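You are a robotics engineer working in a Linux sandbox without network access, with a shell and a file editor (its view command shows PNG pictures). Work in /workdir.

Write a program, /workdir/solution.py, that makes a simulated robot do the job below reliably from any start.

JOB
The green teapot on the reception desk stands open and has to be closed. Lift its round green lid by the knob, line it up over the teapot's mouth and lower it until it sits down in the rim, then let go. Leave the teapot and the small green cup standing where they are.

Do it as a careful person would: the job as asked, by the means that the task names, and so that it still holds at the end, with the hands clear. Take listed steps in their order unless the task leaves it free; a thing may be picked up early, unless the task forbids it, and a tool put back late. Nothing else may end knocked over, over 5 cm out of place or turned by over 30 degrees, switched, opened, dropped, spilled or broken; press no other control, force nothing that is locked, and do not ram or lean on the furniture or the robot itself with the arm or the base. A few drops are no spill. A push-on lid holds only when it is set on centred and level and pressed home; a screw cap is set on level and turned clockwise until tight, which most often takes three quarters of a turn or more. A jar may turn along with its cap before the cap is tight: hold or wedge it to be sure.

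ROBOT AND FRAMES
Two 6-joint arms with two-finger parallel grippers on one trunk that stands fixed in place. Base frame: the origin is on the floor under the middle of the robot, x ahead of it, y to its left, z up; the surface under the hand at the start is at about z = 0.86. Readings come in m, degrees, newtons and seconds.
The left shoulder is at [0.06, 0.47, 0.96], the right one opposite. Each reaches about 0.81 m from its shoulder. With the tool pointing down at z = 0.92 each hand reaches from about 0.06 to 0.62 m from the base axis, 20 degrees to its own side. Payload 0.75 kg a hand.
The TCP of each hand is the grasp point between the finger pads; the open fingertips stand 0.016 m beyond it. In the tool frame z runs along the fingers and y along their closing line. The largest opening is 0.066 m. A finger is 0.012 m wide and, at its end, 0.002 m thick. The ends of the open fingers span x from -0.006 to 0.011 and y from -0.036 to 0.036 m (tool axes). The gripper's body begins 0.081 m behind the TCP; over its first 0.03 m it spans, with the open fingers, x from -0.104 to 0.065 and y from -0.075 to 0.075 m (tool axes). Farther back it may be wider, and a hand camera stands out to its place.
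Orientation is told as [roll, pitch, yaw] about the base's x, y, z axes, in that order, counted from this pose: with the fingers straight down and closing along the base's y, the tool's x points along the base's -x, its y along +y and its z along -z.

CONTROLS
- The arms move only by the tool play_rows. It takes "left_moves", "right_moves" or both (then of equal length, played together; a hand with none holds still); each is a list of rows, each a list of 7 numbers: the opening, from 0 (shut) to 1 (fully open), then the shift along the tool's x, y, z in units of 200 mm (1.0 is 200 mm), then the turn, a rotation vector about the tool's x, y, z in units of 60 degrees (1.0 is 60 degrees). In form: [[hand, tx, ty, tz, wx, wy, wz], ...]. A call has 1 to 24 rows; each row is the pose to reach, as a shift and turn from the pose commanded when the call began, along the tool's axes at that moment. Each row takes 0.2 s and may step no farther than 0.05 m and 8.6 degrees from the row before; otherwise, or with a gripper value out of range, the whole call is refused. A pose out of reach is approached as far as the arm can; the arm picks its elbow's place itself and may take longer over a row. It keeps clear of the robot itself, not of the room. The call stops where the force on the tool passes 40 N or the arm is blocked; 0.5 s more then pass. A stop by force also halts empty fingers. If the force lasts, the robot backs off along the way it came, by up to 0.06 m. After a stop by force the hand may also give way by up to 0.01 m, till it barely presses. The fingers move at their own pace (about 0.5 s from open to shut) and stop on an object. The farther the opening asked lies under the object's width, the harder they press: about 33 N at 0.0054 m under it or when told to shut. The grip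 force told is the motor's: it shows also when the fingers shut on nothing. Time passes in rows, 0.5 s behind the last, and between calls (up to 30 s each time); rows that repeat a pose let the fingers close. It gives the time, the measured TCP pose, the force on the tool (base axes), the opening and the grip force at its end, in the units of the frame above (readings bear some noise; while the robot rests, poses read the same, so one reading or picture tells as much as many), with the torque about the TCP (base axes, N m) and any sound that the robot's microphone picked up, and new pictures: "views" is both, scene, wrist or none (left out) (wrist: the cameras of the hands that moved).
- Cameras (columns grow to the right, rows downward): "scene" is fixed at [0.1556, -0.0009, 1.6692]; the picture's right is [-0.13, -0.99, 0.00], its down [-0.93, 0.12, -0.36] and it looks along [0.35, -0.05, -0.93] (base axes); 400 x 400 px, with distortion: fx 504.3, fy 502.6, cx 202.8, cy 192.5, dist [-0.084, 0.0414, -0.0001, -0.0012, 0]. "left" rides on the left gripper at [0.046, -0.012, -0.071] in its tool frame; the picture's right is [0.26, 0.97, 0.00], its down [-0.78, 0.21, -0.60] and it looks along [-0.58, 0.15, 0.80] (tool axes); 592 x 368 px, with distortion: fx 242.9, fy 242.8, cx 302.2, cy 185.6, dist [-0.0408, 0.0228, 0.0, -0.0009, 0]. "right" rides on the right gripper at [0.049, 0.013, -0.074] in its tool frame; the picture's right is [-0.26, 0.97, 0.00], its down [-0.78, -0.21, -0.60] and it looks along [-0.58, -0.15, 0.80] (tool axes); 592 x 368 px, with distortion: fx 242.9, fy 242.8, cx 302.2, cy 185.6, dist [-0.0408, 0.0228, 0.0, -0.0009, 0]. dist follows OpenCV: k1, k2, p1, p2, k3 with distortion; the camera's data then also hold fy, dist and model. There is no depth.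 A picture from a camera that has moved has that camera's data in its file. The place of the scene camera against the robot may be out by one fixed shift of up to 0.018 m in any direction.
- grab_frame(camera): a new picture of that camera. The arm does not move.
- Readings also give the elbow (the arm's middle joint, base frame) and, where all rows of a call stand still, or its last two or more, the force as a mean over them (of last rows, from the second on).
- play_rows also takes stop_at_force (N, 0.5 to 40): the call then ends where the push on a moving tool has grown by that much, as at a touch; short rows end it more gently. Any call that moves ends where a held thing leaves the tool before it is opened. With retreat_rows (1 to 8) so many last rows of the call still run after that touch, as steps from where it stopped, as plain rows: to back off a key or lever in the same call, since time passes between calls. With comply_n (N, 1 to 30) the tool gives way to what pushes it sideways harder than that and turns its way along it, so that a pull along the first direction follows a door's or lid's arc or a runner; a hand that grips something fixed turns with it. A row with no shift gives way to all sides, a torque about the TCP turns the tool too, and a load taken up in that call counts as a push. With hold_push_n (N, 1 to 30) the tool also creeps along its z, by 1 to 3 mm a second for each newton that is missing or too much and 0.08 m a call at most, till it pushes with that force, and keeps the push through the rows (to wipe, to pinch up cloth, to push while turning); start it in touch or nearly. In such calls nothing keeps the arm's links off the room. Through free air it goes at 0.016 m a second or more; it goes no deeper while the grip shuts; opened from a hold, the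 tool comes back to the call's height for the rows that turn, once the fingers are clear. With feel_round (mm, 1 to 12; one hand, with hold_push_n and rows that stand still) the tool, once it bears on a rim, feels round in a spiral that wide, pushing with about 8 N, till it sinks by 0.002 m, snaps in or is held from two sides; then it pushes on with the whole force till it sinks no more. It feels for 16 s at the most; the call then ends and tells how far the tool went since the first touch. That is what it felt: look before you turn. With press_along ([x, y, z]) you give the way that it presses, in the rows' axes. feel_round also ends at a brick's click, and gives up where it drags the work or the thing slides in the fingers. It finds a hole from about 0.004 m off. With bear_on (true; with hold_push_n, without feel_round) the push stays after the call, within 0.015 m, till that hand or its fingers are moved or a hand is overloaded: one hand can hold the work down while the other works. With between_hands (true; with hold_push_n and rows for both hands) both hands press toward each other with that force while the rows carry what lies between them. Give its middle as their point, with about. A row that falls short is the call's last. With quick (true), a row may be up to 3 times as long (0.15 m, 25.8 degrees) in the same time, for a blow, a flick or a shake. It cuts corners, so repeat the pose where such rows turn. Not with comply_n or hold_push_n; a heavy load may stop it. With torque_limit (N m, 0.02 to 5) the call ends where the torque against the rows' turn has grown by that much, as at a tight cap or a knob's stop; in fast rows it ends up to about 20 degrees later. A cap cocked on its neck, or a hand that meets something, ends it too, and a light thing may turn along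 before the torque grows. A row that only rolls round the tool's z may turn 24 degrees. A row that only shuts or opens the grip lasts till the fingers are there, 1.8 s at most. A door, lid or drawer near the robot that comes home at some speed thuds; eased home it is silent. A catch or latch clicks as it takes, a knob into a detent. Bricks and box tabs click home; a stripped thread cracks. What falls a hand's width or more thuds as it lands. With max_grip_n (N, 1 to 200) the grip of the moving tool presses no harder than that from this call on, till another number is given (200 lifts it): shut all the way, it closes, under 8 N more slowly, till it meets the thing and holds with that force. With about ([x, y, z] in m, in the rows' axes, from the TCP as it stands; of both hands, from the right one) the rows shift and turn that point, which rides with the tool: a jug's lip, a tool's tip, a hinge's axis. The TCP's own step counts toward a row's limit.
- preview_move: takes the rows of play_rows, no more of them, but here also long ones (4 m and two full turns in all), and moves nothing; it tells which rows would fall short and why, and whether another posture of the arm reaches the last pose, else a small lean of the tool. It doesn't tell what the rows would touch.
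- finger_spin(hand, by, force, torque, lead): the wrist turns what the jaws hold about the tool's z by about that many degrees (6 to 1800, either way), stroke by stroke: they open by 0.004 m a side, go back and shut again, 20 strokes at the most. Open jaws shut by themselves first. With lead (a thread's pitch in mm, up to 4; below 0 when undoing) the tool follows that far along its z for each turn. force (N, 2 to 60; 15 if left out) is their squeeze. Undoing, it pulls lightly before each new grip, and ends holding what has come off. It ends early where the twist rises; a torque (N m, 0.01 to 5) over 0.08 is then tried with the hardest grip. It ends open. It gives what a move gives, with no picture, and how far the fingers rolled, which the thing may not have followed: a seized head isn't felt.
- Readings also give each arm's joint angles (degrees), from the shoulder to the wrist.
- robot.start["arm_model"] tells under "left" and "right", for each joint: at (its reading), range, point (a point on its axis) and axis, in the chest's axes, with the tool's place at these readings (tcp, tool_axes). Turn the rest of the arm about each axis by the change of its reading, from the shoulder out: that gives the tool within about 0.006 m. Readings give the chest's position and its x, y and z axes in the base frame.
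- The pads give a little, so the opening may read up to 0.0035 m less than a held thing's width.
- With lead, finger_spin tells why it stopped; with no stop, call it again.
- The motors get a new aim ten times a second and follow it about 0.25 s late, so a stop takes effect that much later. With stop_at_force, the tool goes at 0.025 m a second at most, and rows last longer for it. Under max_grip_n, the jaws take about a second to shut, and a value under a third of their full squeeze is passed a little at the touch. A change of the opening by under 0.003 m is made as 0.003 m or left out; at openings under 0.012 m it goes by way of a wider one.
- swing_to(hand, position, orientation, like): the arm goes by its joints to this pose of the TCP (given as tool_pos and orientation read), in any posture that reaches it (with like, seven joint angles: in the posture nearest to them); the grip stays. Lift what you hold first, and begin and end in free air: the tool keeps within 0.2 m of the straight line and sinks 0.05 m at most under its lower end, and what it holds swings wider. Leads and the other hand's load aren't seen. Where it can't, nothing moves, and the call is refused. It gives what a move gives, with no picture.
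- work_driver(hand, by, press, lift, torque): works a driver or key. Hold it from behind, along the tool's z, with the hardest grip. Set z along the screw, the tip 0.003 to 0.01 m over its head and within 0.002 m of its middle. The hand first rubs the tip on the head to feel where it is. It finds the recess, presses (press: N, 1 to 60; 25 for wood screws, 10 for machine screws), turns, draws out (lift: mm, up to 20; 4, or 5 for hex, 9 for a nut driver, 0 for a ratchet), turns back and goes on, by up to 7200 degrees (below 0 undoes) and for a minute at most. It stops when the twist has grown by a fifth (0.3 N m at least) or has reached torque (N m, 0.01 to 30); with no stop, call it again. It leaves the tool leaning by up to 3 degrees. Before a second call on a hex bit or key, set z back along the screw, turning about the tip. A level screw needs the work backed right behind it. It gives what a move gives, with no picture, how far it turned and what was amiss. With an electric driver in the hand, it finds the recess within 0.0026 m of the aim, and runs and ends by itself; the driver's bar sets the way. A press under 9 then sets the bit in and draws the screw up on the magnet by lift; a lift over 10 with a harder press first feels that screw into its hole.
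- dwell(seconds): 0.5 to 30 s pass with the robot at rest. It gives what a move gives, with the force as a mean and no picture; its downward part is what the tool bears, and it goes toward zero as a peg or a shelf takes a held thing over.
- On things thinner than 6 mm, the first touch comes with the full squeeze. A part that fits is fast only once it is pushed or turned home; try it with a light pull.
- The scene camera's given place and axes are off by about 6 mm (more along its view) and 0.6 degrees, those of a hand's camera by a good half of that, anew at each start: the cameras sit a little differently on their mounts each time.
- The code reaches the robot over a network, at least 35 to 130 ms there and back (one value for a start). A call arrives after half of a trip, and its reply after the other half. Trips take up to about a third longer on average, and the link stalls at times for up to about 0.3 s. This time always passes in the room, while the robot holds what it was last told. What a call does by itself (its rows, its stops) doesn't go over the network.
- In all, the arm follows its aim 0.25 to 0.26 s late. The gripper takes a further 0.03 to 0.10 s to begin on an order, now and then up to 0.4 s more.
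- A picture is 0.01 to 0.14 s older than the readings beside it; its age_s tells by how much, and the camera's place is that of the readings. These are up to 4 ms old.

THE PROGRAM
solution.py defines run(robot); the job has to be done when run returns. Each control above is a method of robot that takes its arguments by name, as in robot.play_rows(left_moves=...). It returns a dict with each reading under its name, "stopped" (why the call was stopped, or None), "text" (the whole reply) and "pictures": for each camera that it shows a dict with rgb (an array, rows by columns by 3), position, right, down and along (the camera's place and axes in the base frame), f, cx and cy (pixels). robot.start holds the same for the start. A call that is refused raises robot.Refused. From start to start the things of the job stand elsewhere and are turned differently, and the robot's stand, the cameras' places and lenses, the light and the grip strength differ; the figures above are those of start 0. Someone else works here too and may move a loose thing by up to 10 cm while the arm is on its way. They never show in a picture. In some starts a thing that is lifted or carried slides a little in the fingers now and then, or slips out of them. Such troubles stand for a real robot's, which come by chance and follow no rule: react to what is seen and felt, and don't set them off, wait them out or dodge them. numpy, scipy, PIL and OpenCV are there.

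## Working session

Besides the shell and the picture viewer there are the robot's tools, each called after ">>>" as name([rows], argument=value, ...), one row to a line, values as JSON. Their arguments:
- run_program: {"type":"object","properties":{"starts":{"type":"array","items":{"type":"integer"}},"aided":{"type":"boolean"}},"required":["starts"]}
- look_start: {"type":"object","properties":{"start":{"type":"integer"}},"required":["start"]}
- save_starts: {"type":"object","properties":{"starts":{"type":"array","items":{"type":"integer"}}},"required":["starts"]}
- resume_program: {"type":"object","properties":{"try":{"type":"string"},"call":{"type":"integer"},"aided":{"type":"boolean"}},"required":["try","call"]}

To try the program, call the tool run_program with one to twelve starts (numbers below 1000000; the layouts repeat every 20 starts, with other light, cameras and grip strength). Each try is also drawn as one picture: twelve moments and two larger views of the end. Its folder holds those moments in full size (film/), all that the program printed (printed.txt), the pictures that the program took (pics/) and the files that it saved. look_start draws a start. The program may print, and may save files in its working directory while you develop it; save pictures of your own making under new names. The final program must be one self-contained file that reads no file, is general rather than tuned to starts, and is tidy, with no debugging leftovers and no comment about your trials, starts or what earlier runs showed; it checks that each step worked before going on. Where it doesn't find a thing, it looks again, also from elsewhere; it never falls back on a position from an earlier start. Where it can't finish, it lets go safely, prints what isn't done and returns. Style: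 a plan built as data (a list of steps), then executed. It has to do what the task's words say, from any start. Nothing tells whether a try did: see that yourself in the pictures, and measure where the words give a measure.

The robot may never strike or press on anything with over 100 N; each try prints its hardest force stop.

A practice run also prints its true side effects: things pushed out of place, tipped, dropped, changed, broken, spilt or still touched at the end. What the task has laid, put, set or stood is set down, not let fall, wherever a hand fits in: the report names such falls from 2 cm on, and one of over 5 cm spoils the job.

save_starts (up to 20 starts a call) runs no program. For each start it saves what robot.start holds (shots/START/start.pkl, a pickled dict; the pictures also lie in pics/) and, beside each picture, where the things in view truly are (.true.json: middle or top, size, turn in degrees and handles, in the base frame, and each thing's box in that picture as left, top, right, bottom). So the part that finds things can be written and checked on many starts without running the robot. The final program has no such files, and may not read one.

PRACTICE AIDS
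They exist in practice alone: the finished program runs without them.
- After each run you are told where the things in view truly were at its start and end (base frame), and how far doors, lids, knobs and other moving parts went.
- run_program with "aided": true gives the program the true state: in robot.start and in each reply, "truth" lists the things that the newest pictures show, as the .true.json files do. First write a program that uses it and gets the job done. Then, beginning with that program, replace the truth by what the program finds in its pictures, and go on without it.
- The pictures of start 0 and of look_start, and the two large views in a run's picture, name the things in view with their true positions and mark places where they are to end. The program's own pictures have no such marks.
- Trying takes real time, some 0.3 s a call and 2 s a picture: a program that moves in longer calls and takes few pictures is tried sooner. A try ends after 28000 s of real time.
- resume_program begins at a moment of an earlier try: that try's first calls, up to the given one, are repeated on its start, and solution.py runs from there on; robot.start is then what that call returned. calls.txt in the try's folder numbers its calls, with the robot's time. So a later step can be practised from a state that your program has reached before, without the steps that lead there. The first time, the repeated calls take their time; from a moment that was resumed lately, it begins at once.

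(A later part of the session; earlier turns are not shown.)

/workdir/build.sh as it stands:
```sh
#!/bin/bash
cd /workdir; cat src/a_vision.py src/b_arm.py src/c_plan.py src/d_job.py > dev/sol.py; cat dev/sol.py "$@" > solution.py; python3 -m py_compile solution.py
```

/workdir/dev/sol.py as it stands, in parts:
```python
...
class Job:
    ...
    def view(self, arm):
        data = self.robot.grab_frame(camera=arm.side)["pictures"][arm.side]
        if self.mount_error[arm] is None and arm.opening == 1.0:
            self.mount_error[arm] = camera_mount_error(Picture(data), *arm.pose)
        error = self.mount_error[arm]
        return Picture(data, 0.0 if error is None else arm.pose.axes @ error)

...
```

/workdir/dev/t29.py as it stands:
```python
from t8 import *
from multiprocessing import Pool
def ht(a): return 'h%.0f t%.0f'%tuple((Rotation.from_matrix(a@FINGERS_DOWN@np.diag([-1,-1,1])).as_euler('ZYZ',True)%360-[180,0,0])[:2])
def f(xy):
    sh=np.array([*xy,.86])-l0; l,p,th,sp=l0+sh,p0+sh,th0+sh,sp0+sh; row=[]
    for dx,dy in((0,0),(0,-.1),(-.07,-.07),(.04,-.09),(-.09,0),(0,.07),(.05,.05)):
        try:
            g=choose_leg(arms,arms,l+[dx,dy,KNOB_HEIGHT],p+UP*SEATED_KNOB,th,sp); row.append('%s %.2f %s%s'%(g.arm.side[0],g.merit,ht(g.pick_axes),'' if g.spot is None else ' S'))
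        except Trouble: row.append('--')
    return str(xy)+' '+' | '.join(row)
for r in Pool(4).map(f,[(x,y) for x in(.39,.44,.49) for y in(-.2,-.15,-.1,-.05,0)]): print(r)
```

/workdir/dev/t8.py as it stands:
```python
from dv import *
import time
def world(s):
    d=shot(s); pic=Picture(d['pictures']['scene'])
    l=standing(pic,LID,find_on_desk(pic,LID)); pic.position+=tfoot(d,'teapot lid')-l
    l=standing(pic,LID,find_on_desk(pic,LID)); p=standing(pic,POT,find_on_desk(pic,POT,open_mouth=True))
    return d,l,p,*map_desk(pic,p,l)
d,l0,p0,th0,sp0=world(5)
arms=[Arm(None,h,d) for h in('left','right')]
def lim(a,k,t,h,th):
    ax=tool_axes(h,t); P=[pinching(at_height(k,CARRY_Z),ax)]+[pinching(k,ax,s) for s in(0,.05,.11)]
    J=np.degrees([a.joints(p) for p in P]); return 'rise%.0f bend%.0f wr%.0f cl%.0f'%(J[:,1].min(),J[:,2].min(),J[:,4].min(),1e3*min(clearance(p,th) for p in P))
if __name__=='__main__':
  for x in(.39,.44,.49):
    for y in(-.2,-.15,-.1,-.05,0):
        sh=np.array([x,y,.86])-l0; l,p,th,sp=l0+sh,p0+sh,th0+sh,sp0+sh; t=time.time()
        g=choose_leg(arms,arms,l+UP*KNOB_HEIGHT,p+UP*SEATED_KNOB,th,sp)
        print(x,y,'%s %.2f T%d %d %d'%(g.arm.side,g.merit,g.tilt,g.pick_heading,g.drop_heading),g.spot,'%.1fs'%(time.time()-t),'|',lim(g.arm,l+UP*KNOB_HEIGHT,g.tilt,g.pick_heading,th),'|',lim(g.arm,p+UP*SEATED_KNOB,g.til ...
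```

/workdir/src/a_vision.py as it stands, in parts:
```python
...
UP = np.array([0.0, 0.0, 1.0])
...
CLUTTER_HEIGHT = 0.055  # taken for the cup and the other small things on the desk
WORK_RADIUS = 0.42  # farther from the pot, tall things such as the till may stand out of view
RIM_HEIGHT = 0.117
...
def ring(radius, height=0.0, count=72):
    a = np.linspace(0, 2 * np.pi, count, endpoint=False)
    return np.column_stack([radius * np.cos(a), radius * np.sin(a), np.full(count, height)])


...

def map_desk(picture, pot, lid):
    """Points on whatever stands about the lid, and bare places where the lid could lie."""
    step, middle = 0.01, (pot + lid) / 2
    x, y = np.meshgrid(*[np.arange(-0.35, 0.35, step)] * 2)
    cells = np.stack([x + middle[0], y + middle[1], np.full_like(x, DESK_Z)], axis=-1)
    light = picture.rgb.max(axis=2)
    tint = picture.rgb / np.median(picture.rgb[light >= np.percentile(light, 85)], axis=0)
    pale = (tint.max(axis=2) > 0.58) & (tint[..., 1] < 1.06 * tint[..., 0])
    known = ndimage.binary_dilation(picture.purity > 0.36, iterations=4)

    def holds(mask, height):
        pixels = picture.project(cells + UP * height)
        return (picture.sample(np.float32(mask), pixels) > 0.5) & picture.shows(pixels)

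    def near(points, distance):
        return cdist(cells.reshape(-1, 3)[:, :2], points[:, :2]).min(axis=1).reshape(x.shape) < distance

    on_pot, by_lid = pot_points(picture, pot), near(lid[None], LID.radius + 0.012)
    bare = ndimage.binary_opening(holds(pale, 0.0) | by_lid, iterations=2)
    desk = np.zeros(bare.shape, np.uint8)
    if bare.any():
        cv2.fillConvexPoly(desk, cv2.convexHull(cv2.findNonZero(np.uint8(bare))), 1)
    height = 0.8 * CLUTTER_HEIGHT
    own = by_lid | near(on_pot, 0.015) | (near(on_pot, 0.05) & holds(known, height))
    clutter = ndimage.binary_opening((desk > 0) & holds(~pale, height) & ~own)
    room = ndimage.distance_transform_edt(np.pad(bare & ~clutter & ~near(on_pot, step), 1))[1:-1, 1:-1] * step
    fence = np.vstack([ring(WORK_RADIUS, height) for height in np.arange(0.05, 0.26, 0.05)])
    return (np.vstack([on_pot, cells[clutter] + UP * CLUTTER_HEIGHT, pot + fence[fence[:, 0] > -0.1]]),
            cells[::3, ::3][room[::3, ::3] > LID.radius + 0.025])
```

```bash
cd /workdir; cat > dev/sub.py <<'E'
def sub(f,a,b):
    s=open(f).read(); assert s.count(a)==1,(f,a,s.count(a)); open(f,'w').write(s.replace(a,b))
E
python3 - <<'E'
import sys; sys.path.insert(0,'dev')
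from sub import sub
sub('src/a_vision.py','''    fence = np.vstack([ring(WORK_RADIUS, height) for height in np.arange(0.05, 0.26, 0.05)])
    return (np.vstack([on_pot, cells[clutter] + UP * CLUTTER_HEIGHT, pot + fence[fence[:, 0] > -0.1]]),
''','''    return (np.vstack([on_pot, cells[clutter] + UP * CLUTTER_HEIGHT, fence_points(pot)]),
''')
sub('src/a_vision.py','''def map_desk(''','''def fence_points(pot):
    """A fence round the work, open toward the robot; beyond it, tall things may stand out of view."""
    front = -0.11
    arc = [point for point in ring(WORK_RADIUS) if point[0] > front]
    wings = [(front, side * y, 0.0) for side, y in product((-1, 1), np.arange(WORK_RADIUS, 0.7, 0.04))]
    return pot + np.vstack([np.vstack([arc, wings]) + UP * height for height in (0.05, 0.10, 0.15, 0.20)])


def map_desk(''')
sub('src/a_vision.py','''WORK_RADIUS = 0.42  # farther from the pot, tall things such as the till may stand out of view''','''WORK_RADIUS = 0.42  # the hands come down only this near to the pot''')
E
bash build.sh; python3 dev/t29.py | cut -c1-170; bash build.sh dev/spy.py
```

```text
(0.39, -0.2) r 0.55 h-11 t36 | r 0.55 h-23 t36 | r 0.55 h-12 t36 | r 0.55 h-24 t36 | r 0.55 h-2 t36 | r 0.34 h86 t41 | r 0.51 h80 t36
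(0.39, -0.15) r 0.39 h4 t46 | r 0.39 h-6 t46 | r 0.38 h4 t46 | r 0.39 h-8 t46 | r 0.39 h13 t46 | r 0.29 h90 t46 | r 0.39 h84 t46
(0.39, -0.1) l 0.38 h-30 t51 | r 0.21 h-11 t56 | l 0.29 h-38 t61 | r 0.21 h-13 t56 | l 0.57 h-27 t51 | r 0.21 h93 t56 | r 0.21 h18 t56
(0.39, -0.05) l 0.57 h-18 t51 | l 0.15 h-42 t51 | l 0.43 h-26 t56 | l 0.11 h-29 t61 | l 0.72 h-25 t36 | l 0.40 h-4 t26 | l 0.11 h9 t51
(0.39, 0) l 0.71 h-15 t36 | l 0.39 h-20 t61 | l 0.60 h-24 t46 | l 0.34 h-27 t56 | l 0.83 h-43 t21 | l 0.59 h-0 t21 | l 0.28 h22 t51
(0.44, -0.2) r 0.43 h-15 t46 | r 0.43 h-16 t46 | r 0.39 h-7 t46 | r 0.43 h-17 t46 | r 0.43 h3 t46 | r 0.36 h82 t46 | r 0.43 h77 t46
(0.44, -0.15) r 0.31 h-10 t56 | r 0.23 h-20 t56 | r 0.22 h-1 t51 | r 0.28 h-21 t56 | l 0.31 h-35 t61 | r 0.29 h86 t56 | r 0.22 h81 t51
(0.44, -0.1) l 0.21 h-36 t51 | r 0.09 h-25 t61 | l 0.14 h-44 t56 | r 0.09 h-26 t61 | l 0.49 h-23 t56 | r 0.09 h99 t61 | r 0.09 h14 t61
(0.44, -0.05) l 0.45 h-14 t56 | l 0.10 h-38 t61 | l 0.33 h-32 t56 | r 0.68 h18 t21 S | l 0.61 h-21 t41 | l 0.23 h0 t36 | r 0.52 h78 t41 S
(0.44, 0) l 0.61 h-11 t46 | l 0.32 h-26 t61 | l 0.56 h-20 t51 | l 0.17 h-23 t61 | l 0.79 h-28 t26 | l 0.50 h4 t26 | l 0.20 h16 t46
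(0.49, -0.2) r 0.31 h-8 t56 | r 0.26 h-28 t56 | r 0.22 h-1 t51 | r 0.31 h-19 t56 | r 0.22 h-12 t56 | r 0.31 h78 t56 | r 0.26 h64 t56
(0.49, -0.15) r 0.11 h-13 t61 | r 0.11 h-33 t61 | r 0.11 h-25 t61 | r 0.11 h-34 t61 | l 0.12 h-41 t56 | r 0.11 h72 t61 | r 0.10 h8 t61
(0.49, -0.1) l 0.11 h-43 t51 | r 0.39 h-18 t21 S | l 0.06 h-41 t61 | r 0.39 h1 t26 S | l 0.34 h-19 t61 | r 0.39 h66 t36 S | r 0.39 h71 t41 S
(0.49, -0.05) l 0.35 h-20 t56 | r 0.59 h-3 t31 S | l 0.29 h-29 t61 | r 0.59 h-5 t36 S | l 0.57 h-17 t51 | l 0.07 h4 t41 | l 0.06 h6 t61
(0.49, 0) l 0.52 h-8 t56 | l 0.11 h-43 t51 | l 0.47 h-16 t61 | l 0.12 h-30 t61 | l 0.65 h-4 t46 | l 0.28 h-3 t31 | l 0.12 h9 t51
```

>>> run_program(starts=[40,41,42,44,46,47,48,50,51,52,57,59], aided=true)

```text
start 40: the program ran to its end; ended at 61 s after 53 calls; force stops 0; side effects: none; picture: runs/020_start40/film.png
truly, at the start (base frame, m): teapot lid middle [0.44, -0.15, 0.88], turned -90.0 degrees; teapot middle [0.51, 0.054, 0.919], turned -90.0 degrees; tea cup middle [0.36, -0.01, 0.888], turned -90.0 degrees; visit card middle [0.35, 0.26, 0.86], turned -87.0 degrees; loyalty stamp middle [0.49, 0.32, 0.899], turned -90.0 degrees; card terminal cancel button middle [0.575, -0.174, 0.898], slid to -0.0 (shut 0.0, open 0.003); card terminal enter button middle [0.575, -0.226, 0.898], slid to -0.0 (shut 0.0, open 0.003); visit card middle [0.35, 0.42, 0.86], turned -90.0 degrees; card terminal facial key middle [0.61, -0.174, 0.898], slid to -0.0 (shut 0.0, open 0.003); card terminal lash key middle [0.61, -0.2, 0.898], slid to -0.0 (shut 0.0, open 0.003); card terminal nails key middle [0.61, -0.226, 0.898], slid to -0.0 (shut 0.0, open 0.003); sample drawer middle [0.476, -0.1, 0.719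], slid to 0.0 (shut 0.0, open 0.39); card terminal middle [0.65, -0.2, 0.878], turned -90.0 degrees; gift card middle [0.65, 0.02, 0.86], turned -85.0 degrees
truly, at the end (base frame, m): teapot lid middle [0.508, 0.05, 0.989], turned -47.0 degrees; teapot middle [0.51, 0.053, 0.919], turned -90.0 degrees; visit card middle [0.35, 0.26, 0.86], turned -87.0 degrees; visit card middle [0.35, 0.42, 0.86], turned -90.0 degrees; coin middle [0.496, -0.445, 0.884], turned -90.0 degrees; coin middle [0.496, -0.508, 0.884], turned -90.0 degrees; tea cup middle [0.36, -0.01, 0.888], turned -90.0 degrees; card terminal enter button middle [0.575, -0.226, 0.898], slid to -0.0 (shut 0.0, open 0.003); card terminal cancel button middle [0.575, -0.174, 0.898], slid to -0.0 (shut 0.0, open 0.003); coin middle [0.496, -0.57, 0.884], turned -90.0 degrees; card terminal nails key middle [0.61, -0.226, 0.898], slid to -0.0 (shut 0.0, open 0.003); card terminal lash key middle [0.61, -0.2, 0.898], slid to -0.0 (shut 0.0, open 0.003); card terminal facial key middle [0.61, -0.174, 0.898], slid to -0.0 (shut 0.0, open 0.003)
truly, parts that move: card terminal cancel button slides from 0 (shut) to 3 (open) mm: -0 at the start, -0 to -0 on the way, -0 at the end; card terminal enter button slides from 0 (shut) to 3 (open) mm: -0 at the start, -0 to -0 on the way, -0 at the end; card terminal facial key slides from 0 (shut) to 3 (open) mm: -0 at the start, -0 to -0 on the way, -0 at the end; card terminal lash key slides from 0 (shut) to 3 (open) mm: -0 at the start, -0 to -0 on the way, -0 at the end; card terminal nails key slides from 0 (shut) to 3 (open) mm: -0 at the start, -0 to -0 on the way, -0 at the end; sample drawer slides from 0 (shut) to 390 (open) mm: 0 at the start, 0 to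 0 on the way, 0 at the end; till one key slides from 0 (shut) to 2 (open) mm: -0 at the start, -0 to -0 on the way, -0 at the end; treatment timer start button slides from 0 (shut) to 3 (open) mm: -0 at the start, -0 to -0 on the way, -0 at the end
The lid sits in the teapot's rim.

start 41: the program ran to its end; ended at 80 s after 60 calls; force stops 0; side effects: none; picture: runs/020_start41/film.png
truly, at the start (base frame, m): teapot lid middle [0.39, -0.05, 0.88], turned -90.0 degrees; teapot middle [0.46, 0.154, 0.919], turned -90.0 degrees; tea cup middle [0.31, 0.09, 0.888], turned -90.0 degrees; visit card middle [0.3, 0.36, 0.86], turned -87.0 degrees; card terminal cancel button middle [0.525, -0.074, 0.898], slid to -0.0 (shut 0.0, open 0.003); card terminal enter button middle [0.525, -0.126, 0.898], slid to -0.0 (shut 0.0, open 0.003); card terminal facial key middle [0.56, -0.074, 0.898], slid to -0.0 (shut 0.0, open 0.003); card terminal lash key middle [0.56, -0.1, 0.898], slid to -0.0 (shut 0.0, open 0.003); card terminal nails key middle [0.56, -0.126, 0.898], slid to -0.0 (shut 0.0, open 0.003); loyalty stamp middle [0.44, 0.42, 0.899], turned -90.0 degrees; gift card middle [0.6, 0.12, 0.86], turned -85.0 degrees; card terminal middle [0.6, -0.1, 0.878], turned -90.0 degrees; treatment timer start button middle [0.643, 0.302, 0.887], slid to -0.0 (shut 0.0, open 0.003); visit card middle [0.3, 0.52, 0.86], turned -90.0 degrees; treatment timer middle [0.66, 0.33, 0.872], turned -90.0 degrees; timer minutes dial middle [0.66, 0.352, 0.894], turned to 0.0 degrees (shut 0.0, open 180.0)
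truly, at the end (base frame, m): teapot lid middle [0.459, 0.148, 0.989], turned -58.0 degrees; teapot middle [0.46, 0.153, 0.919], turned -90.0 degrees; visit card middle [0.3, 0.36, 0.86], turned -87.0 degrees; till one key middle [0.49, -0.445, 1.021], slid to -0.0 (shut 0.0, open 0.002); coin middle [0.446, -0.345, 0.884], turned -90.0 degrees; till five key middle [0.513, -0.469, 1.028], slid to -0.0 (shut 0.0, open 0.002); tea cup middle [0.31, 0.09, 0.888], turned -90.0 degrees; coin middle [0.446, -0.408, 0.884], turned -90.0 degrees; visit card middle [0.3, 0.52, 0.86], turned -90.0 degrees; coin middle [0.446, -0.47, 0.884], turned -90.0 degrees; till cash key middle [0.467, -0.589, 1.014], slid to -0.0 (shut 0.0, open 0.002); till cash drawer middle [0.515, -0.47, 0.896], slid to 0.0 (shut 0.0, open 0.3); card terminal enter button middle [0.525, -0.126, 0.898], slid to -0.0 (shut 0.0, open 0.003); till void key middle [0.536, -0.589, 1.036], slid to -0.0 (shut 0.0, open 0.002); card terminal nails key middle [0.56, -0.126, 0.898], slid to -0.0 (shut 0.0, open 0.003); card terminal cancel button middle [0.525, -0.074, 0.898], slid to -0.0 (shut 0.0, open 0.003)
truly, parts that move: card terminal cancel button slides from 0 (shut) to 3 (open) mm: -0 at the start, -0 to -0 on the way, -0 at the end; card terminal enter button slides from 0 (shut) to 3 (open) mm: -0 at the start, -0 to -0 on the way, -0 at the end; card terminal facial key slides from 0 (shut) to 3 (open) mm: -0 at the start, -0 to -0 on the way, -0 at the end; card terminal lash key slides from 0 (shut) to 3 (open) mm: -0 at the start, -0 to -0 on the way, -0 at the end; card terminal nails key slides from 0 (shut) to 3 (open) mm: -0 at the start, -0 to -0 on the way, -0 at the end; treatment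 timer start button slides from 0 (shut) to 3 (open) mm: -0 at the start, -0 to -0 on the way, -0 at the end; timer minutes dial turns from 0 (shut) to 180 (open) degrees: 0 at the start, 0 to 0 on the way, 0 at the end; till cash drawer slides from 0 (shut) to 300 (open) mm: 0 at the start, 0 to 0 on the way, 0 at the end
Could not bring the fingers to the lid: the lid is not where it was.
The lid sits in the teapot's rim.

start 42: the program ran to its end; ended at 120 s after 81 calls; force stops 0; side effects: none; picture: runs/020_start42/film.png
truly, at the start (base frame, m): teapot lid middle [0.44, -0.1, 0.88], turned -90.0 degrees; teapot middle [0.51, 0.103, 0.919], turned -90.0 degrees; tea cup middle [0.36, 0.04, 0.888], turned -90.0 degrees; visit card middle [0.35, 0.31, 0.86], turned -87.0 degrees; card terminal enter button middle [0.575, -0.176, 0.898], slid to -0.0 (shut 0.0, open 0.003); card terminal cancel button middle [0.575, -0.124, 0.898], slid to -0.0 (shut 0.0, open 0.003); loyalty stamp middle [0.49, 0.37, 0.899], turned -90.0 degrees; card terminal lash key middle [0.61, -0.15, 0.898], slid to -0.0 (shut 0.0, open 0.003); card terminal nails key middle [0.61, -0.176, 0.898], slid to -0.0 (shut 0.0, open 0.003); card terminal facial key middle [0.61, -0.124, 0.898], slid to -0.0 (shut 0.0, open 0.003); visit card middle [0.35, 0.47, 0.86], turned -90.0 degrees; card terminal middle [0.65, -0.15, 0.878], turned -90.0 degrees; gift card middle [0.65, 0.07, 0.86], turned -85.0 degrees; sample drawer middle [0.476, -0.05, 0.719], slid to 0.0 (shut 0.0, open 0.39); treatment timer start button middle [0.693, 0.252, 0.887], slid to -0.0 (shut 0.0, open 0.003); ink pad middle [0.51, 0.51, 0.868], turned -90.0 degrees
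truly, at the end (base frame, m): teapot lid middle [0.511, 0.1, 0.989], turned -73.0 degrees; teapot middle [0.51, 0.103, 0.919], turned -90.0 degrees; visit card middle [0.35, 0.31, 0.86], turned -87.0 degrees; visit card middle [0.35, 0.47, 0.86], turned -90.0 degrees; loyalty stamp middle [0.49, 0.37, 0.899], turned -90.0 degrees; coin middle [0.496, -0.458, 0.884], turned -90.0 degrees; tea cup middle [0.36, 0.04, 0.888], turned -90.0 degrees; coin middle [0.496, -0.52, 0.884], turned -90.0 degrees; card terminal enter button middle [0.575, -0.176, 0.898], slid to -0.0 (shut 0.0, open 0.003); card terminal cancel button middle [0.575, -0.124, 0.898], slid to -0.0 (shut 0.0, open 0.003); till cash drawer middle [0.565, -0.52, 0.896], slid to 0.0 (shut 0.0, open 0.3)
truly, parts that move: card terminal enter button slides from 0 (shut) to 3 (open) mm: -0 at the start, -0 to -0 on the way, -0 at the end; card terminal cancel button slides from 0 (shut) to 3 (open) mm: -0 at the start, -0 to -0 on the way, -0 at the end; card terminal lash key slides from 0 (shut) to 3 (open) mm: -0 at the start, -0 to -0 on the way, -0 at the end; card terminal nails key slides from 0 (shut) to 3 (open) mm: -0 at the start, -0 to -0 on the way, -0 at the end; card terminal facial key slides from 0 (shut) to 3 (open) mm: -0 at the start, -0 to -0 on the way, -0 at the end; sample drawer slides from 0 (shut) to 390 (open) mm: 0 at the start, 0 to 0 on the way, 0 at the end; treatment timer start button slides from 0 (shut) to 3 (open) mm: -0 at the start, -0 to -0 on the way, -0 at the end; till cash drawer slides from 0 (shut) to 300 (open) mm: 0 at the start, 0 to 0 on the way, 0 at the end
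The lid sits in the teapot's rim.

start 44: the program ran to its end; ended at 212 s after 133 calls; force stops 0; side effects: none; picture: runs/020_start44/film.png
truly, at the start (base frame, m): teapot lid middle [0.49, -0.15, 0.88], turned -90.0 degrees; teapot middle [0.56, 0.054, 0.919], turned -90.0 degrees; tea cup middle [0.41, -0.01, 0.888], turned -90.0 degrees; visit card middle [0.4, 0.26, 0.86], turned -87.0 degrees; card terminal cancel button middle [0.625, -0.174, 0.898], slid to -0.0 (shut 0.0, open 0.003); card terminal enter button middle [0.625, -0.226, 0.898], slid to -0.0 (shut 0.0, open 0.003); card terminal facial key middle [0.66, -0.174, 0.898], slid to -0.0 (shut 0.0, open 0.003); card terminal lash key middle [0.66, -0.2, 0.898], slid to -0.0 (shut 0.0, open 0.003); card terminal nails key middle [0.66, -0.226, 0.898], slid to -0.0 (shut 0.0, open 0.003); loyalty stamp middle [0.54, 0.32, 0.899], turned -90.0 degrees; sample drawer middle [0.526, -0.1, 0.719], slid to 0.0 (shut 0.0, open 0.39); visit card middle [0.4, 0.42, 0.86], turned -90.0 degrees; card terminal middle [0.7, -0.2, 0.878], turned -90.0 degrees
truly, at the end (base frame, m): teapot lid middle [0.558, 0.048, 0.989], turned -82.0 degrees; teapot middle [0.56, 0.054, 0.919], turned -90.0 degrees; visit card middle [0.4, 0.26, 0.86], turned -87.0 degrees; visit card middle [0.4, 0.42, 0.86], turned -90.0 degrees; loyalty stamp middle [0.54, 0.32, 0.899], turned -90.0 degrees; tea cup middle [0.41, -0.01, 0.888], turned -90.0 degrees; card terminal enter button middle [0.625, -0.226, 0.898], slid to -0.0 (shut 0.0, open 0.003)
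truly, parts that move: card terminal cancel button slides from 0 (shut) to 3 (open) mm: -0 at the start, -0 to -0 on the way, -0 at the end; card terminal enter button slides from 0 (shut) to 3 (open) mm: -0 at the start, -0 to -0 on the way, -0 at the end; card terminal facial key slides from 0 (shut) to 3 (open) mm: -0 at the start, -0 to -0 on the way, -0 at the end; card terminal lash key slides from 0 (shut) to 3 (open) mm: -0 at the start, -0 to -0 on the way, -0 at the end; card terminal nails key slides from 0 (shut) to 3 (open) mm: -0 at the start, -0 to -0 on the way, -0 at the end; sample drawer slides from 0 (shut) to 390 (open) mm: 0 at the start, 0 to 0 on the way, 0 at the end; treatment timer start button slides from 0 (shut) to 3 (open) mm: -0 at the start, -0 to -0 on the way, -0 at the end; till one key slides from 0 (shut) to 2 (open) mm: -0 at the start, -0 to -0 on the way, -0 at the end
Could not lift the lid by its knob: the right arm fell short: stopped in row 8 (right hand): the held thing left the tool; the commanded pose is now the measured one.
Could not bring the fingers to the lid: the lid is not where it was.
Could not try the grip on the knob: the lid hangs badly in the fingers.
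The lid sits in the teapot's rim.

start 46: the program ran to its end; ended at 88 s after 76 calls; force stops 0; side effects: none; picture: runs/020_start46/film.png
truly, at the start (base frame, m): teapot lid middle [0.44, 0.0, 0.88], turned -90.0 degrees; teapot middle [0.51, 0.203, 0.919], turned -90.0 degrees; tea cup middle [0.36, 0.14, 0.888], turned -90.0 degrees; visit card middle [0.35, 0.41, 0.86], turned -87.0 degrees; loyalty stamp middle [0.49, 0.47, 0.899], turned -90.0 degrees; till cash drawer middle [0.565, -0.42, 0.896], slid to 0.0 (shut 0.0, open 0.3); gift card middle [0.65, 0.17, 0.86], turned -85.0 degrees; card terminal cancel button middle [0.575, -0.024, 0.898], slid to -0.0 (shut 0.0, open 0.003); card terminal facial key middle [0.61, -0.024, 0.898], slid to -0.0 (shut 0.0, open 0.003); sample drawer middle [0.476, 0.05, 0.719], slid to 0.0 (shut 0.0, open 0.39); card terminal enter button middle [0.575, -0.076, 0.898], slid to -0.0 (shut 0.0, open 0.003); card terminal lash key middle [0.61, -0.05, 0.898], slid to -0.0 (shut 0.0, open 0.003); treatment timer start button middle [0.693, 0.352, 0.887], slid to -0.0 (shut 0.0, open 0.003); visit card middle [0.35, 0.57, 0.86], turned -90.0 degrees; card terminal nails key middle [0.61, -0.076, 0.898], slid to -0.0 (shut 0.0, open 0.003); treatment timer middle [0.71, 0.38, 0.872], turned -90.0 degrees
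truly, at the end (base frame, m): teapot lid middle [0.509, 0.197, 0.989], turned -135.0 degrees; teapot middle [0.51, 0.203, 0.919], turned -90.0 degrees; visit card middle [0.35, 0.41, 0.86], turned -87.0 degrees; tea cup middle [0.36, 0.14, 0.888], turned -90.0 degrees; coin middle [0.496, -0.295, 0.884], turned -90.0 degrees; loyalty stamp middle [0.49, 0.47, 0.899], turned -90.0 degrees; visit card middle [0.35, 0.57, 0.86], turned -90.0 degrees; till cash drawer middle [0.565, -0.42, 0.896], slid to 0.0 (shut 0.0, open 0.3); till void key middle [0.586, -0.539, 1.036], slid to -0.0 (shut 0.0, open 0.002)
truly, parts that move: till cash drawer slides from 0 (shut) to 300 (open) mm: 0 at the start, 0 to 0 on the way, 0 at the end; card terminal cancel button slides from 0 (shut) to 3 (open) mm: -0 at the start, -0 to -0 on the way, -0 at the end; card terminal facial key slides from 0 (shut) to 3 (open) mm: -0 at the start, -0 to -0 on the way, -0 at the end; sample drawer slides from 0 (shut) to 390 (open) mm: 0 at the start, 0 to 0 on the way, 0 at the end; card terminal enter button slides from 0 (shut) to 3 (open) mm: -0 at the start, -0 to -0 on the way, -0 at the end; card terminal lash key slides from 0 (shut) to 3 (open) mm: -0 at the start, -0 to -0 on the way, -0 at the end; treatment timer start button slides from 0 (shut) to 3 (open) mm: -0 at the start, -0 to -0 on the way, -0 at the end; card terminal nails key slides from 0 (shut) to 3 (open) mm: -0 at the start, -0 to -0 on the way, -0 at the end
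Could not bring the fingers to the lid: the lid is not where it was.
The lid sits in the teapot's rim.

start 47: the program ran to its end; ended at 60 s after 48 calls; force stops 0; side effects: none; picture: runs/020_start47/film.png
truly, at the start (base frame, m): teapot lid middle [0.49, -0.1, 0.88], turned -90.0 degrees; teapot middle [0.56, 0.104, 0.919], turned -90.0 degrees; tea cup middle [0.41, 0.04, 0.888], turned -90.0 degrees; visit card middle [0.4, 0.31, 0.86], turned -87.0 degrees; card terminal cancel button middle [0.625, -0.124, 0.898], slid to -0.0 (shut 0.0, open 0.003); card terminal enter button middle [0.625, -0.176, 0.898], slid to -0.0 (shut 0.0, open 0.003); card terminal lash key middle [0.66, -0.15, 0.898], slid to -0.0 (shut 0.0, open 0.003); card terminal facial key middle [0.66, -0.124, 0.898], slid to -0.0 (shut 0.0, open 0.003); card terminal nails key middle [0.66, -0.176, 0.898], slid to -0.0 (shut 0.0, open 0.003); sample drawer middle [0.526, -0.05, 0.719], slid to 0.0 (shut 0.0, open 0.39); card terminal middle [0.7, -0.15, 0.878], turned -90.0 degrees; loyalty stamp middle [0.54, 0.37, 0.899], turned -90.0 degrees; visit card middle [0.4, 0.47, 0.86], turned -90.0 degrees
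truly, at the end (base frame, m): teapot lid middle [0.559, 0.098, 0.989], turned -54.0 degrees; teapot middle [0.56, 0.104, 0.919], turned -90.0 degrees; visit card middle [0.4, 0.31, 0.86], turned -87.0 degrees; visit card middle [0.4, 0.47, 0.86], turned -90.0 degrees; loyalty stamp middle [0.54, 0.37, 0.899], turned -90.0 degrees; tea cup middle [0.41, 0.04, 0.888], turned -90.0 degrees; ink pad middle [0.56, 0.51, 0.868], turned -90.0 degrees
truly, parts that move: card terminal cancel button slides from 0 (shut) to 3 (open) mm: -0 at the start, -0 to -0 on the way, -0 at the end; card terminal enter button slides from 0 (shut) to 3 (open) mm: -0 at the start, -0 to -0 on the way, -0 at the end; card terminal lash key slides from 0 (shut) to 3 (open) mm: -0 at the start, -0 to -0 on the way, -0 at the end; card terminal facial key slides from 0 (shut) to 3 (open) mm: -0 at the start, -0 to -0 on the way, -0 at the end; card terminal nails key slides from 0 (shut) to 3 (open) mm: -0 at the start, -0 to -0 on the way, -0 at the end; sample drawer slides from 0 (shut) to 390 (open) mm: 0 at the start, 0 to 0 on the way, 0 at the end; treatment timer start button slides from 0 (shut) to 3 (open) mm: -0 at the start, -0 to -0 on the way, -0 at the end; till one key slides from 0 (shut) to 2 (open) mm: -0 at the start, -0 to -0 on the way, -0 at the end
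The lid sits in the teapot's rim.

start 48: the program ran to its end; ended at 73 s after 62 calls; force stops 0; side effects: none; picture: runs/020_start48/film.png
truly, at the start (base frame, m): teapot lid middle [0.39, -0.15, 0.88], turned -90.0 degrees; teapot middle [0.46, 0.053, 0.919], turned -90.0 degrees; tea cup middle [0.31, -0.01, 0.888], turned -90.0 degrees; card terminal enter button middle [0.525, -0.226, 0.898], slid to -0.0 (shut 0.0, open 0.003); card terminal cancel button middle [0.525, -0.174, 0.898], slid to -0.0 (shut 0.0, open 0.003); card terminal lash key middle [0.56, -0.2, 0.898], slid to -0.0 (shut 0.0, open 0.003); card terminal nails key middle [0.56, -0.226, 0.898], slid to -0.0 (shut 0.0, open 0.003); card terminal facial key middle [0.56, -0.174, 0.898], slid to -0.0 (shut 0.0, open 0.003); visit card middle [0.3, 0.26, 0.86], turned -87.0 degrees; card terminal middle [0.6, -0.2, 0.878], turned -90.0 degrees; loyalty stamp middle [0.44, 0.32, 0.899], turned -90.0 degrees; gift card middle [0.6, 0.02, 0.86], turned -85.0 degrees; visit card middle [0.3, 0.42, 0.86], turned -90.0 degrees; treatment timer start button middle [0.643, 0.202, 0.887], slid to -0.0 (shut 0.0, open 0.003); potted orchid middle [0.755, -0.274, 1.055], turned -90.0 degrees; till cash drawer middle [0.515, -0.57, 0.896], slid to 0.0 (shut 0.0, open 0.3)
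truly, at the end (base frame, m): teapot lid middle [0.459, 0.05, 0.989], turned -45.0 degrees; teapot middle [0.46, 0.054, 0.919], turned -90.0 degrees; visit card middle [0.3, 0.26, 0.86], turned -87.0 degrees; visit card middle [0.3, 0.42, 0.86], turned -90.0 degrees; loyalty stamp middle [0.44, 0.32, 0.899], turned -90.0 degrees; coin middle [0.446, -0.445, 0.884], turned -90.0 degrees; till one key middle [0.49, -0.545, 1.021], slid to -0.0 (shut 0.0, open 0.002); card terminal enter button middle [0.525, -0.226, 0.898], slid to -0.0 (shut 0.0, open 0.003); coin middle [0.446, -0.508, 0.884], turned -90.0 degrees; card terminal cancel button middle [0.525, -0.174, 0.898], slid to -0.0 (shut 0.0, open 0.003); tea cup middle [0.31, -0.01, 0.888], turned -90.0 degrees; card terminal nails key middle [0.56, -0.226, 0.898], slid to -0.0 (shut 0.0, open 0.003); card terminal lash key middle [0.56, -0.2, 0.898], slid to -0.0 (shut 0.0, open 0.003); coin middle [0.446, -0.57, 0.884], turned -90.0 degrees; card terminal facial key middle [0.56, -0.174, 0.898], slid to -0.0 (shut 0.0, open 0.003); till cash drawer middle [0.515, -0.57, 0.896], slid to 0.0 (shut 0.0, open 0.3)
truly, parts that move: card terminal enter button slides from 0 (shut) to 3 (open) mm: -0 at the start, -0 to -0 on the way, -0 at the end; card terminal cancel button slides from 0 (shut) to 3 (open) mm: -0 at the start, -0 to -0 on the way, -0 at the end; card terminal lash key slides from 0 (shut) to 3 (open) mm: -0 at the start, -0 to -0 on the way, -0 at the end; card terminal nails key slides from 0 (shut) to 3 (open) mm: -0 at the start, -0 to -0 on the way, -0 at the end; card terminal facial key slides from 0 (shut) to 3 (open) mm: -0 at the start, -0 to -0 on the way, -0 at the end; treatment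 timer start button slides from 0 (shut) to 3 (open) mm: -0 at the start, -0 to -0 on the way, -0 at the end; till cash drawer slides from 0 (shut) to 300 (open) mm: 0 at the start, 0 to 0 on the way, 0 at the end; till one key slides from 0 (shut) to 2 (open) mm: -0 at the start, -0 to -0 on the way, -0 at the end
Could not bring the fingers to the lid: the lid is not where it was.
The lid sits in the teapot's rim.

start 50: the program ran to its end; ended at 62 s after 52 calls; force stops 0; side effects: none; picture: runs/020_start50/film.png
truly, at the start (base frame, m): teapot lid middle [0.49, -0.2, 0.88], turned -90.0 degrees; teapot middle [0.56, 0.003, 0.919], turned -90.0 degrees; tea cup middle [0.41, -0.06, 0.888], turned -90.0 degrees; visit card middle [0.4, 0.21, 0.86], turned -87.0 degrees; card terminal cancel button middle [0.625, -0.224, 0.898], slid to -0.0 (shut 0.0, open 0.003); loyalty stamp middle [0.54, 0.27, 0.899], turned -90.0 degrees; card terminal enter button middle [0.625, -0.276, 0.898], slid to -0.0 (shut 0.0, open 0.003); visit card middle [0.4, 0.37, 0.86], turned -90.0 degrees; card terminal facial key middle [0.66, -0.224, 0.898], slid to -0.0 (shut 0.0, open 0.003); card terminal lash key middle [0.66, -0.25, 0.898], slid to -0.0 (shut 0.0, open 0.003); card terminal nails key middle [0.66, -0.276, 0.898], slid to -0.0 (shut 0.0, open 0.003); sample drawer middle [0.526, -0.15, 0.719], slid to 0.0 (shut 0.0, open 0.39); card terminal middle [0.7, -0.25, 0.878], turned -90.0 degrees
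truly, at the end (base frame, m): teapot lid middle [0.562, 0.0, 0.989], turned -61.0 degrees; teapot middle [0.56, 0.003, 0.919], turned -90.0 degrees; visit card middle [0.4, 0.37, 0.86], turned -90.0 degrees; visit card middle [0.4, 0.21, 0.86], turned -87.0 degrees; loyalty stamp middle [0.54, 0.27, 0.899], turned -90.0 degrees; tea cup middle [0.41, -0.06, 0.888], turned -90.0 degrees; ink pad middle [0.56, 0.41, 0.868], turned -90.0 degrees; card terminal enter button middle [0.625, -0.276, 0.898], slid to -0.0 (shut 0.0, open 0.003); card terminal cancel button middle [0.625, -0.224, 0.898], slid to -0.0 (shut 0.0, open 0.003); till one key middle [0.59, -0.595, 1.021], slid to -0.0 (shut 0.0, open 0.002)
truly, parts that move: card terminal cancel button slides from 0 (shut) to 3 (open) mm: -0 at the start, -0 to -0 on the way, -0 at the end; card terminal enter button slides from 0 (shut) to 3 (open) mm: -0 at the start, -0 to -0 on the way, -0 at the end; card terminal facial key slides from 0 (shut) to 3 (open) mm: -0 at the start, -0 to -0 on the way, -0 at the end; card terminal lash key slides from 0 (shut) to 3 (open) mm: -0 at the start, -0 to -0 on the way, -0 at the end; card terminal nails key slides from 0 (shut) to 3 (open) mm: -0 at the start, -0 to -0 on the way, -0 at the end; sample drawer slides from 0 (shut) to 390 (open) mm: 0 at the start, 0 to 0 on the way, 0 at the end; till one key slides from 0 (shut) to 2 (open) mm: -0 at the start, -0 to -0 on the way, -0 at the end; treatment timer start button slides from 0 (shut) to 3 (open) mm: -0 at the start, -0 to -0 on the way, -0 at the end
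The lid sits in the teapot's rim.

start 51: the program ran to its end; ended at 58 s after 50 calls; force stops 0; side effects: none; picture: runs/020_start51/film.png
truly, at the start (base frame, m): teapot lid middle [0.39, -0.2, 0.88], turned -90.0 degrees; teapot middle [0.46, 0.003, 0.919], turned -90.0 degrees; tea cup middle [0.31, -0.06, 0.888], turned -90.0 degrees; visit card middle [0.3, 0.21, 0.86], turned -87.0 degrees; card terminal cancel button middle [0.525, -0.224, 0.898], slid to -0.0 (shut 0.0, open 0.003); card terminal enter button middle [0.525, -0.276, 0.898], slid to -0.0 (shut 0.0, open 0.003); card terminal facial key middle [0.56, -0.224, 0.898], slid to -0.0 (shut 0.0, open 0.003); loyalty stamp middle [0.44, 0.27, 0.899], turned -90.0 degrees; card terminal lash key middle [0.56, -0.25, 0.898], slid to -0.0 (shut 0.0, open 0.003); card terminal nails key middle [0.56, -0.276, 0.898], slid to -0.0 (shut 0.0, open 0.003); gift card middle [0.6, -0.03, 0.86], turned -85.0 degrees; card terminal middle [0.6, -0.25, 0.878], turned -90.0 degrees; visit card middle [0.3, 0.37, 0.86], turned -90.0 degrees; treatment timer start button middle [0.643, 0.152, 0.887], slid to -0.0 (shut 0.0, open 0.003)
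truly, at the end (base frame, m): teapot lid middle [0.461, 0.002, 0.989], turned -38.0 degrees; teapot middle [0.46, 0.003, 0.919], turned -90.0 degrees; visit card middle [0.3, 0.37, 0.86], turned -90.0 degrees; visit card middle [0.3, 0.21, 0.86], turned -87.0 degrees; loyalty stamp middle [0.44, 0.27, 0.899], turned -90.0 degrees; card terminal enter button middle [0.525, -0.276, 0.898], slid to -0.0 (shut 0.0, open 0.003); tea cup middle [0.31, -0.06, 0.888], turned -90.0 degrees; card terminal cancel button middle [0.525, -0.224, 0.898], slid to -0.0 (shut 0.0, open 0.003); till one key middle [0.49, -0.595, 1.021], slid to -0.0 (shut 0.0, open 0.002); card terminal nails key middle [0.56, -0.276, 0.898], slid to -0.0 (shut 0.0, open 0.003); card terminal lash key middle [0.56, -0.25, 0.898], slid to -0.0 (shut 0.0, open 0.003); card terminal facial key middle [0.56, -0.224, 0.898], slid to -0.0 (shut 0.0, open 0.003); till five key middle [0.513, -0.619, 1.028], slid to -0.0 (shut 0.0, open 0.002); card terminal middle [0.6, -0.25, 0.878], turned -90.0 degrees
truly, parts that move: card terminal cancel button slides from 0 (shut) to 3 (open) mm: -0 at the start, -0 to -0 on the way, -0 at the end; card terminal enter button slides from 0 (shut) to 3 (open) mm: -0 at the start, -0 to -0 on the way, -0 at the end; card terminal facial key slides from 0 (shut) to 3 (open) mm: -0 at the start, -0 to -0 on the way, -0 at the end; card terminal lash key slides from 0 (shut) to 3 (open) mm: -0 at the start, -0 to -0 on the way, -0 at the end; card terminal nails key slides from 0 (shut) to 3 (open) mm: -0 at the start, -0 to -0 on the way, -0 at the end; treatment timer start button slides from 0 (shut) to 3 (open) mm: -0 at the start, -0 to -0 on the way, -0 at the end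; till five key slides from 0 (shut) to 2 (open) mm: -0 at the start, -0 to -0 on the way, -0 at the end; till one key slides from 0 (shut) to 2 (open) mm: -0 at the start, -0 to -0 on the way, -0 at the end
The lid sits in the teapot's rim.

start 52: the program ran to its end; ended at 64 s after 51 calls; force stops 0; side effects: none; picture: runs/020_start52/film.png
truly, at the start (base frame, m): teapot lid middle [0.39, -0.1, 0.88], turned -90.0 degrees; teapot middle [0.46, 0.104, 0.919], turned -90.0 degrees; tea cup middle [0.31, 0.04, 0.888], turned -90.0 degrees; card terminal cancel button middle [0.525, -0.124, 0.898], slid to -0.0 (shut 0.0, open 0.003); card terminal enter button middle [0.525, -0.176, 0.898], slid to -0.0 (shut 0.0, open 0.003); visit card middle [0.3, 0.31, 0.86], turned -87.0 degrees; card terminal lash key middle [0.56, -0.15, 0.898], slid to -0.0 (shut 0.0, open 0.003); card terminal facial key middle [0.56, -0.124, 0.898], slid to -0.0 (shut 0.0, open 0.003); card terminal nails key middle [0.56, -0.176, 0.898], slid to -0.0 (shut 0.0, open 0.003); loyalty stamp middle [0.44, 0.37, 0.899], turned -90.0 degrees; card terminal middle [0.6, -0.15, 0.878], turned -90.0 degrees; gift card middle [0.6, 0.07, 0.86], turned -85.0 degrees; treatment timer start button middle [0.643, 0.252, 0.887], slid to -0.0 (shut 0.0, open 0.003); visit card middle [0.3, 0.47, 0.86], turned -90.0 degrees; timer minutes dial middle [0.66, 0.302, 0.894], turned to 0.0 degrees (shut 0.0, open 180.0); treatment timer middle [0.66, 0.28, 0.872], turned -90.0 degrees
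truly, at the end (base frame, m): teapot lid middle [0.461, 0.103, 0.989], turned -63.0 degrees; teapot middle [0.46, 0.104, 0.919], turned -90.0 degrees; visit card middle [0.3, 0.31, 0.86], turned -87.0 degrees; loyalty stamp middle [0.44, 0.37, 0.899], turned -90.0 degrees; till one key middle [0.49, -0.495, 1.021], slid to -0.0 (shut 0.0, open 0.002); coin middle [0.446, -0.395, 0.884], turned -90.0 degrees; coin middle [0.446, -0.458, 0.884], turned -90.0 degrees; till five key middle [0.513, -0.519, 1.028], slid to -0.0 (shut 0.0, open 0.002); tea cup middle [0.31, 0.04, 0.888], turned -90.0 degrees; ink pad middle [0.46, 0.51, 0.868], turned -90.0 degrees; coin middle [0.446, -0.52, 0.884], turned -90.0 degrees; card terminal enter button middle [0.525, -0.176, 0.898], slid to -0.0 (shut 0.0, open 0.003); card terminal cancel button middle [0.525, -0.124, 0.898], slid to -0.0 (shut 0.0, open 0.003); till cash drawer middle [0.515, -0.52, 0.896], slid to 0.0 (shut 0.0, open 0.3); card terminal nails key middle [0.56, -0.176, 0.898], slid to -0.0 (shut 0.0, open 0.003); card terminal lash key middle [0.56, -0.15, 0.898], slid to -0.0 (shut 0.0, open 0.003)
truly, parts that move: card terminal cancel button slides from 0 (shut) to 3 (open) mm: -0 at the start, -0 to -0 on the way, -0 at the end; card terminal enter button slides from 0 (shut) to 3 (open) mm: -0 at the start, -0 to -0 on the way, -0 at the end; card terminal lash key slides from 0 (shut) to 3 (open) mm: -0 at the start, -0 to -0 on the way, -0 at the end; card terminal facial key slides from 0 (shut) to 3 (open) mm: -0 at the start, -0 to -0 on the way, -0 at the end; card terminal nails key slides from 0 (shut) to 3 (open) mm: -0 at the start, -0 to -0 on the way, -0 at the end; treatment timer start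 button slides from 0 (shut) to 3 (open) mm: -0 at the start, -0 to -0 on the way, -0 at the end; timer minutes dial turns from 0 (shut) to 180 (open) degrees: 0 at the start, 0 to 0 on the way, 0 at the end; till cash drawer slides from 0 (shut) to 300 (open) mm: 0 at the start, 0 to 0 on the way, 0 at the end
The lid sits in the teapot's rim.

start 57: the program ran to its end; ended at 62 s after 48 calls; force stops 0; side effects: none; picture: runs/020_start57/film.png
truly, at the start (base frame, m): teapot lid middle [0.49, 0.0, 0.88], turned -90.0 degrees; teapot middle [0.56, 0.204, 0.919], turned -90.0 degrees; tea cup middle [0.41, 0.14, 0.888], turned -90.0 degrees; visit card middle [0.4, 0.41, 0.86], turned -87.0 degrees; till one key middle [0.59, -0.395, 1.021], slid to -0.0 (shut 0.0, open 0.002); till cash drawer middle [0.615, -0.42, 0.896], slid to 0.0 (shut 0.0, open 0.3); card terminal cancel button middle [0.625, -0.024, 0.898], slid to -0.0 (shut 0.0, open 0.003); loyalty stamp middle [0.54, 0.47, 0.899], turned -90.0 degrees; sample drawer middle [0.526, 0.05, 0.719], slid to 0.0 (shut 0.0, open 0.39); card terminal enter button middle [0.625, -0.076, 0.898], slid to -0.0 (shut 0.0, open 0.003); card terminal facial key middle [0.66, -0.024, 0.898], slid to -0.0 (shut 0.0, open 0.003); gift card middle [0.7, 0.17, 0.86], turned -85.0 degrees; card terminal lash key middle [0.66, -0.05, 0.898], slid to -0.0 (shut 0.0, open 0.003)
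truly, at the end (base frame, m): teapot lid middle [0.56, 0.198, 0.989], turned -70.0 degrees; teapot middle [0.56, 0.204, 0.919], turned -90.0 degrees; visit card middle [0.4, 0.41, 0.86], turned -87.0 degrees; tea cup middle [0.41, 0.14, 0.888], turned -90.0 degrees; till one key middle [0.59, -0.395, 1.021], slid to -0.0 (shut 0.0, open 0.002); till five key middle [0.613, -0.419, 1.028], slid to -0.0 (shut 0.0, open 0.002); visit card middle [0.4, 0.57, 0.86], turned -90.0 degrees; loyalty stamp middle [0.54, 0.47, 0.899], turned -90.0 degrees; till cash drawer middle [0.615, -0.42, 0.896], slid to 0.0 (shut 0.0, open 0.3)
truly, parts that move: till one key slides from 0 (shut) to 2 (open) mm: -0 at the start, -0 to -0 on the way, -0 at the end; till cash drawer slides from 0 (shut) to 300 (open) mm: 0 at the start, 0 to 0 on the way, 0 at the end; card terminal cancel button slides from 0 (shut) to 3 (open) mm: -0 at the start, -0 to -0 on the way, -0 at the end; sample drawer slides from 0 (shut) to 390 (open) mm: 0 at the start, 0 to 0 on the way, 0 at the end; card terminal enter button slides from 0 (shut) to 3 (open) mm: -0 at the start, -0 to -0 on the way, -0 at the end; card terminal facial key slides from 0 (shut) to 3 (open) mm: -0 at the start, -0 to -0 on the way, -0 at the end; card terminal lash key slides from 0 (shut) to 3 (open) mm: -0 at the start, -0 to -0 on the way, -0 at the end; card terminal nails key slides from 0 (shut) to 3 (open) mm: -0 at the start, -0 to -0 on the way, -0 at the end
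The lid sits in the teapot's rim.

start 59: the program ran to its end; ended at 82 s after 69 calls; force stops 0; side effects: none; picture: runs/020_start59/film.png
truly, at the start (base frame, m): teapot lid middle [0.39, 0.0, 0.88], turned -90.0 degrees; teapot middle [0.46, 0.204, 0.919], turned -90.0 degrees; tea cup middle [0.31, 0.14, 0.888], turned -90.0 degrees; card terminal enter button middle [0.525, -0.076, 0.898], slid to -0.0 (shut 0.0, open 0.003); card terminal cancel button middle [0.525, -0.024, 0.898], slid to -0.0 (shut 0.0, open 0.003); card terminal nails key middle [0.56, -0.076, 0.898], slid to -0.0 (shut 0.0, open 0.003); card terminal lash key middle [0.56, -0.05, 0.898], slid to -0.0 (shut 0.0, open 0.003); card terminal facial key middle [0.56, -0.024, 0.898], slid to -0.0 (shut 0.0, open 0.003); visit card middle [0.3, 0.41, 0.86], turned -87.0 degrees; card terminal middle [0.6, -0.05, 0.878], turned -90.0 degrees; sample drawer middle [0.426, 0.05, 0.719], slid to 0.0 (shut 0.0, open 0.39); till one key middle [0.49, -0.395, 1.021], slid to -0.0 (shut 0.0, open 0.002); loyalty stamp middle [0.44, 0.47, 0.899], turned -90.0 degrees; till five key middle [0.513, -0.419, 1.028], slid to -0.0 (shut 0.0, open 0.002); gift card middle [0.6, 0.17, 0.86], turned -85.0 degrees; till cash drawer middle [0.515, -0.42, 0.896], slid to 0.0 (shut 0.0, open 0.3)
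truly, at the end (base frame, m): teapot lid middle [0.463, 0.202, 0.989], turned -68.0 degrees; teapot middle [0.46, 0.204, 0.919], turned -90.0 degrees; visit card middle [0.3, 0.41, 0.86], turned -87.0 degrees; tea cup middle [0.31, 0.14, 0.888], turned -90.0 degrees; coin middle [0.446, -0.295, 0.884], turned -90.0 degrees; coin middle [0.446, -0.358, 0.884], turned -90.0 degrees; coin middle [0.446, -0.42, 0.884], turned -90.0 degrees; till cash key middle [0.467, -0.539, 1.014], slid to -0.0 (shut 0.0, open 0.002); loyalty stamp middle [0.44, 0.47, 0.899], turned -90.0 degrees; till cash drawer middle [0.515, -0.42, 0.896], slid to 0.0 (shut 0.0, open 0.3); till void key middle [0.536, -0.539, 1.036], slid to -0.0 (shut 0.0, open 0.002); visit card middle [0.3, 0.57, 0.86], turned -90.0 degrees; card terminal enter button middle [0.525, -0.076, 0.898], slid to -0.0 (shut 0.0, open 0.003)
truly, parts that move: card terminal enter button slides from 0 (shut) to 3 (open) mm: -0 at the start, -0 to -0 on the way, -0 at the end; card terminal cancel button slides from 0 (shut) to 3 (open) mm: -0 at the start, -0 to -0 on the way, -0 at the end; card terminal nails key slides from 0 (shut) to 3 (open) mm: -0 at the start, -0 to -0 on the way, -0 at the end; card terminal lash key slides from 0 (shut) to 3 (open) mm: -0 at the start, -0 to -0 on the way, -0 at the end; card terminal facial key slides from 0 (shut) to 3 (open) mm: -0 at the start, -0 to -0 on the way, -0 at the end; sample drawer slides from 0 (shut) to 390 (open) mm: 0 at the start, 0 to 0 on the way, 0 at the end; till one key slides from 0 (shut) to 2 (open) mm: -0 at the start, -0 to -0 on the way, -0 at the end; till five key slides from 0 (shut) to 2 (open) mm: -0 at the start, -0 to -0 on the way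, -0 at the end
Could not bring the fingers to the lid: the lid is not where it was.
The lid sits in the teapot's rim.
```

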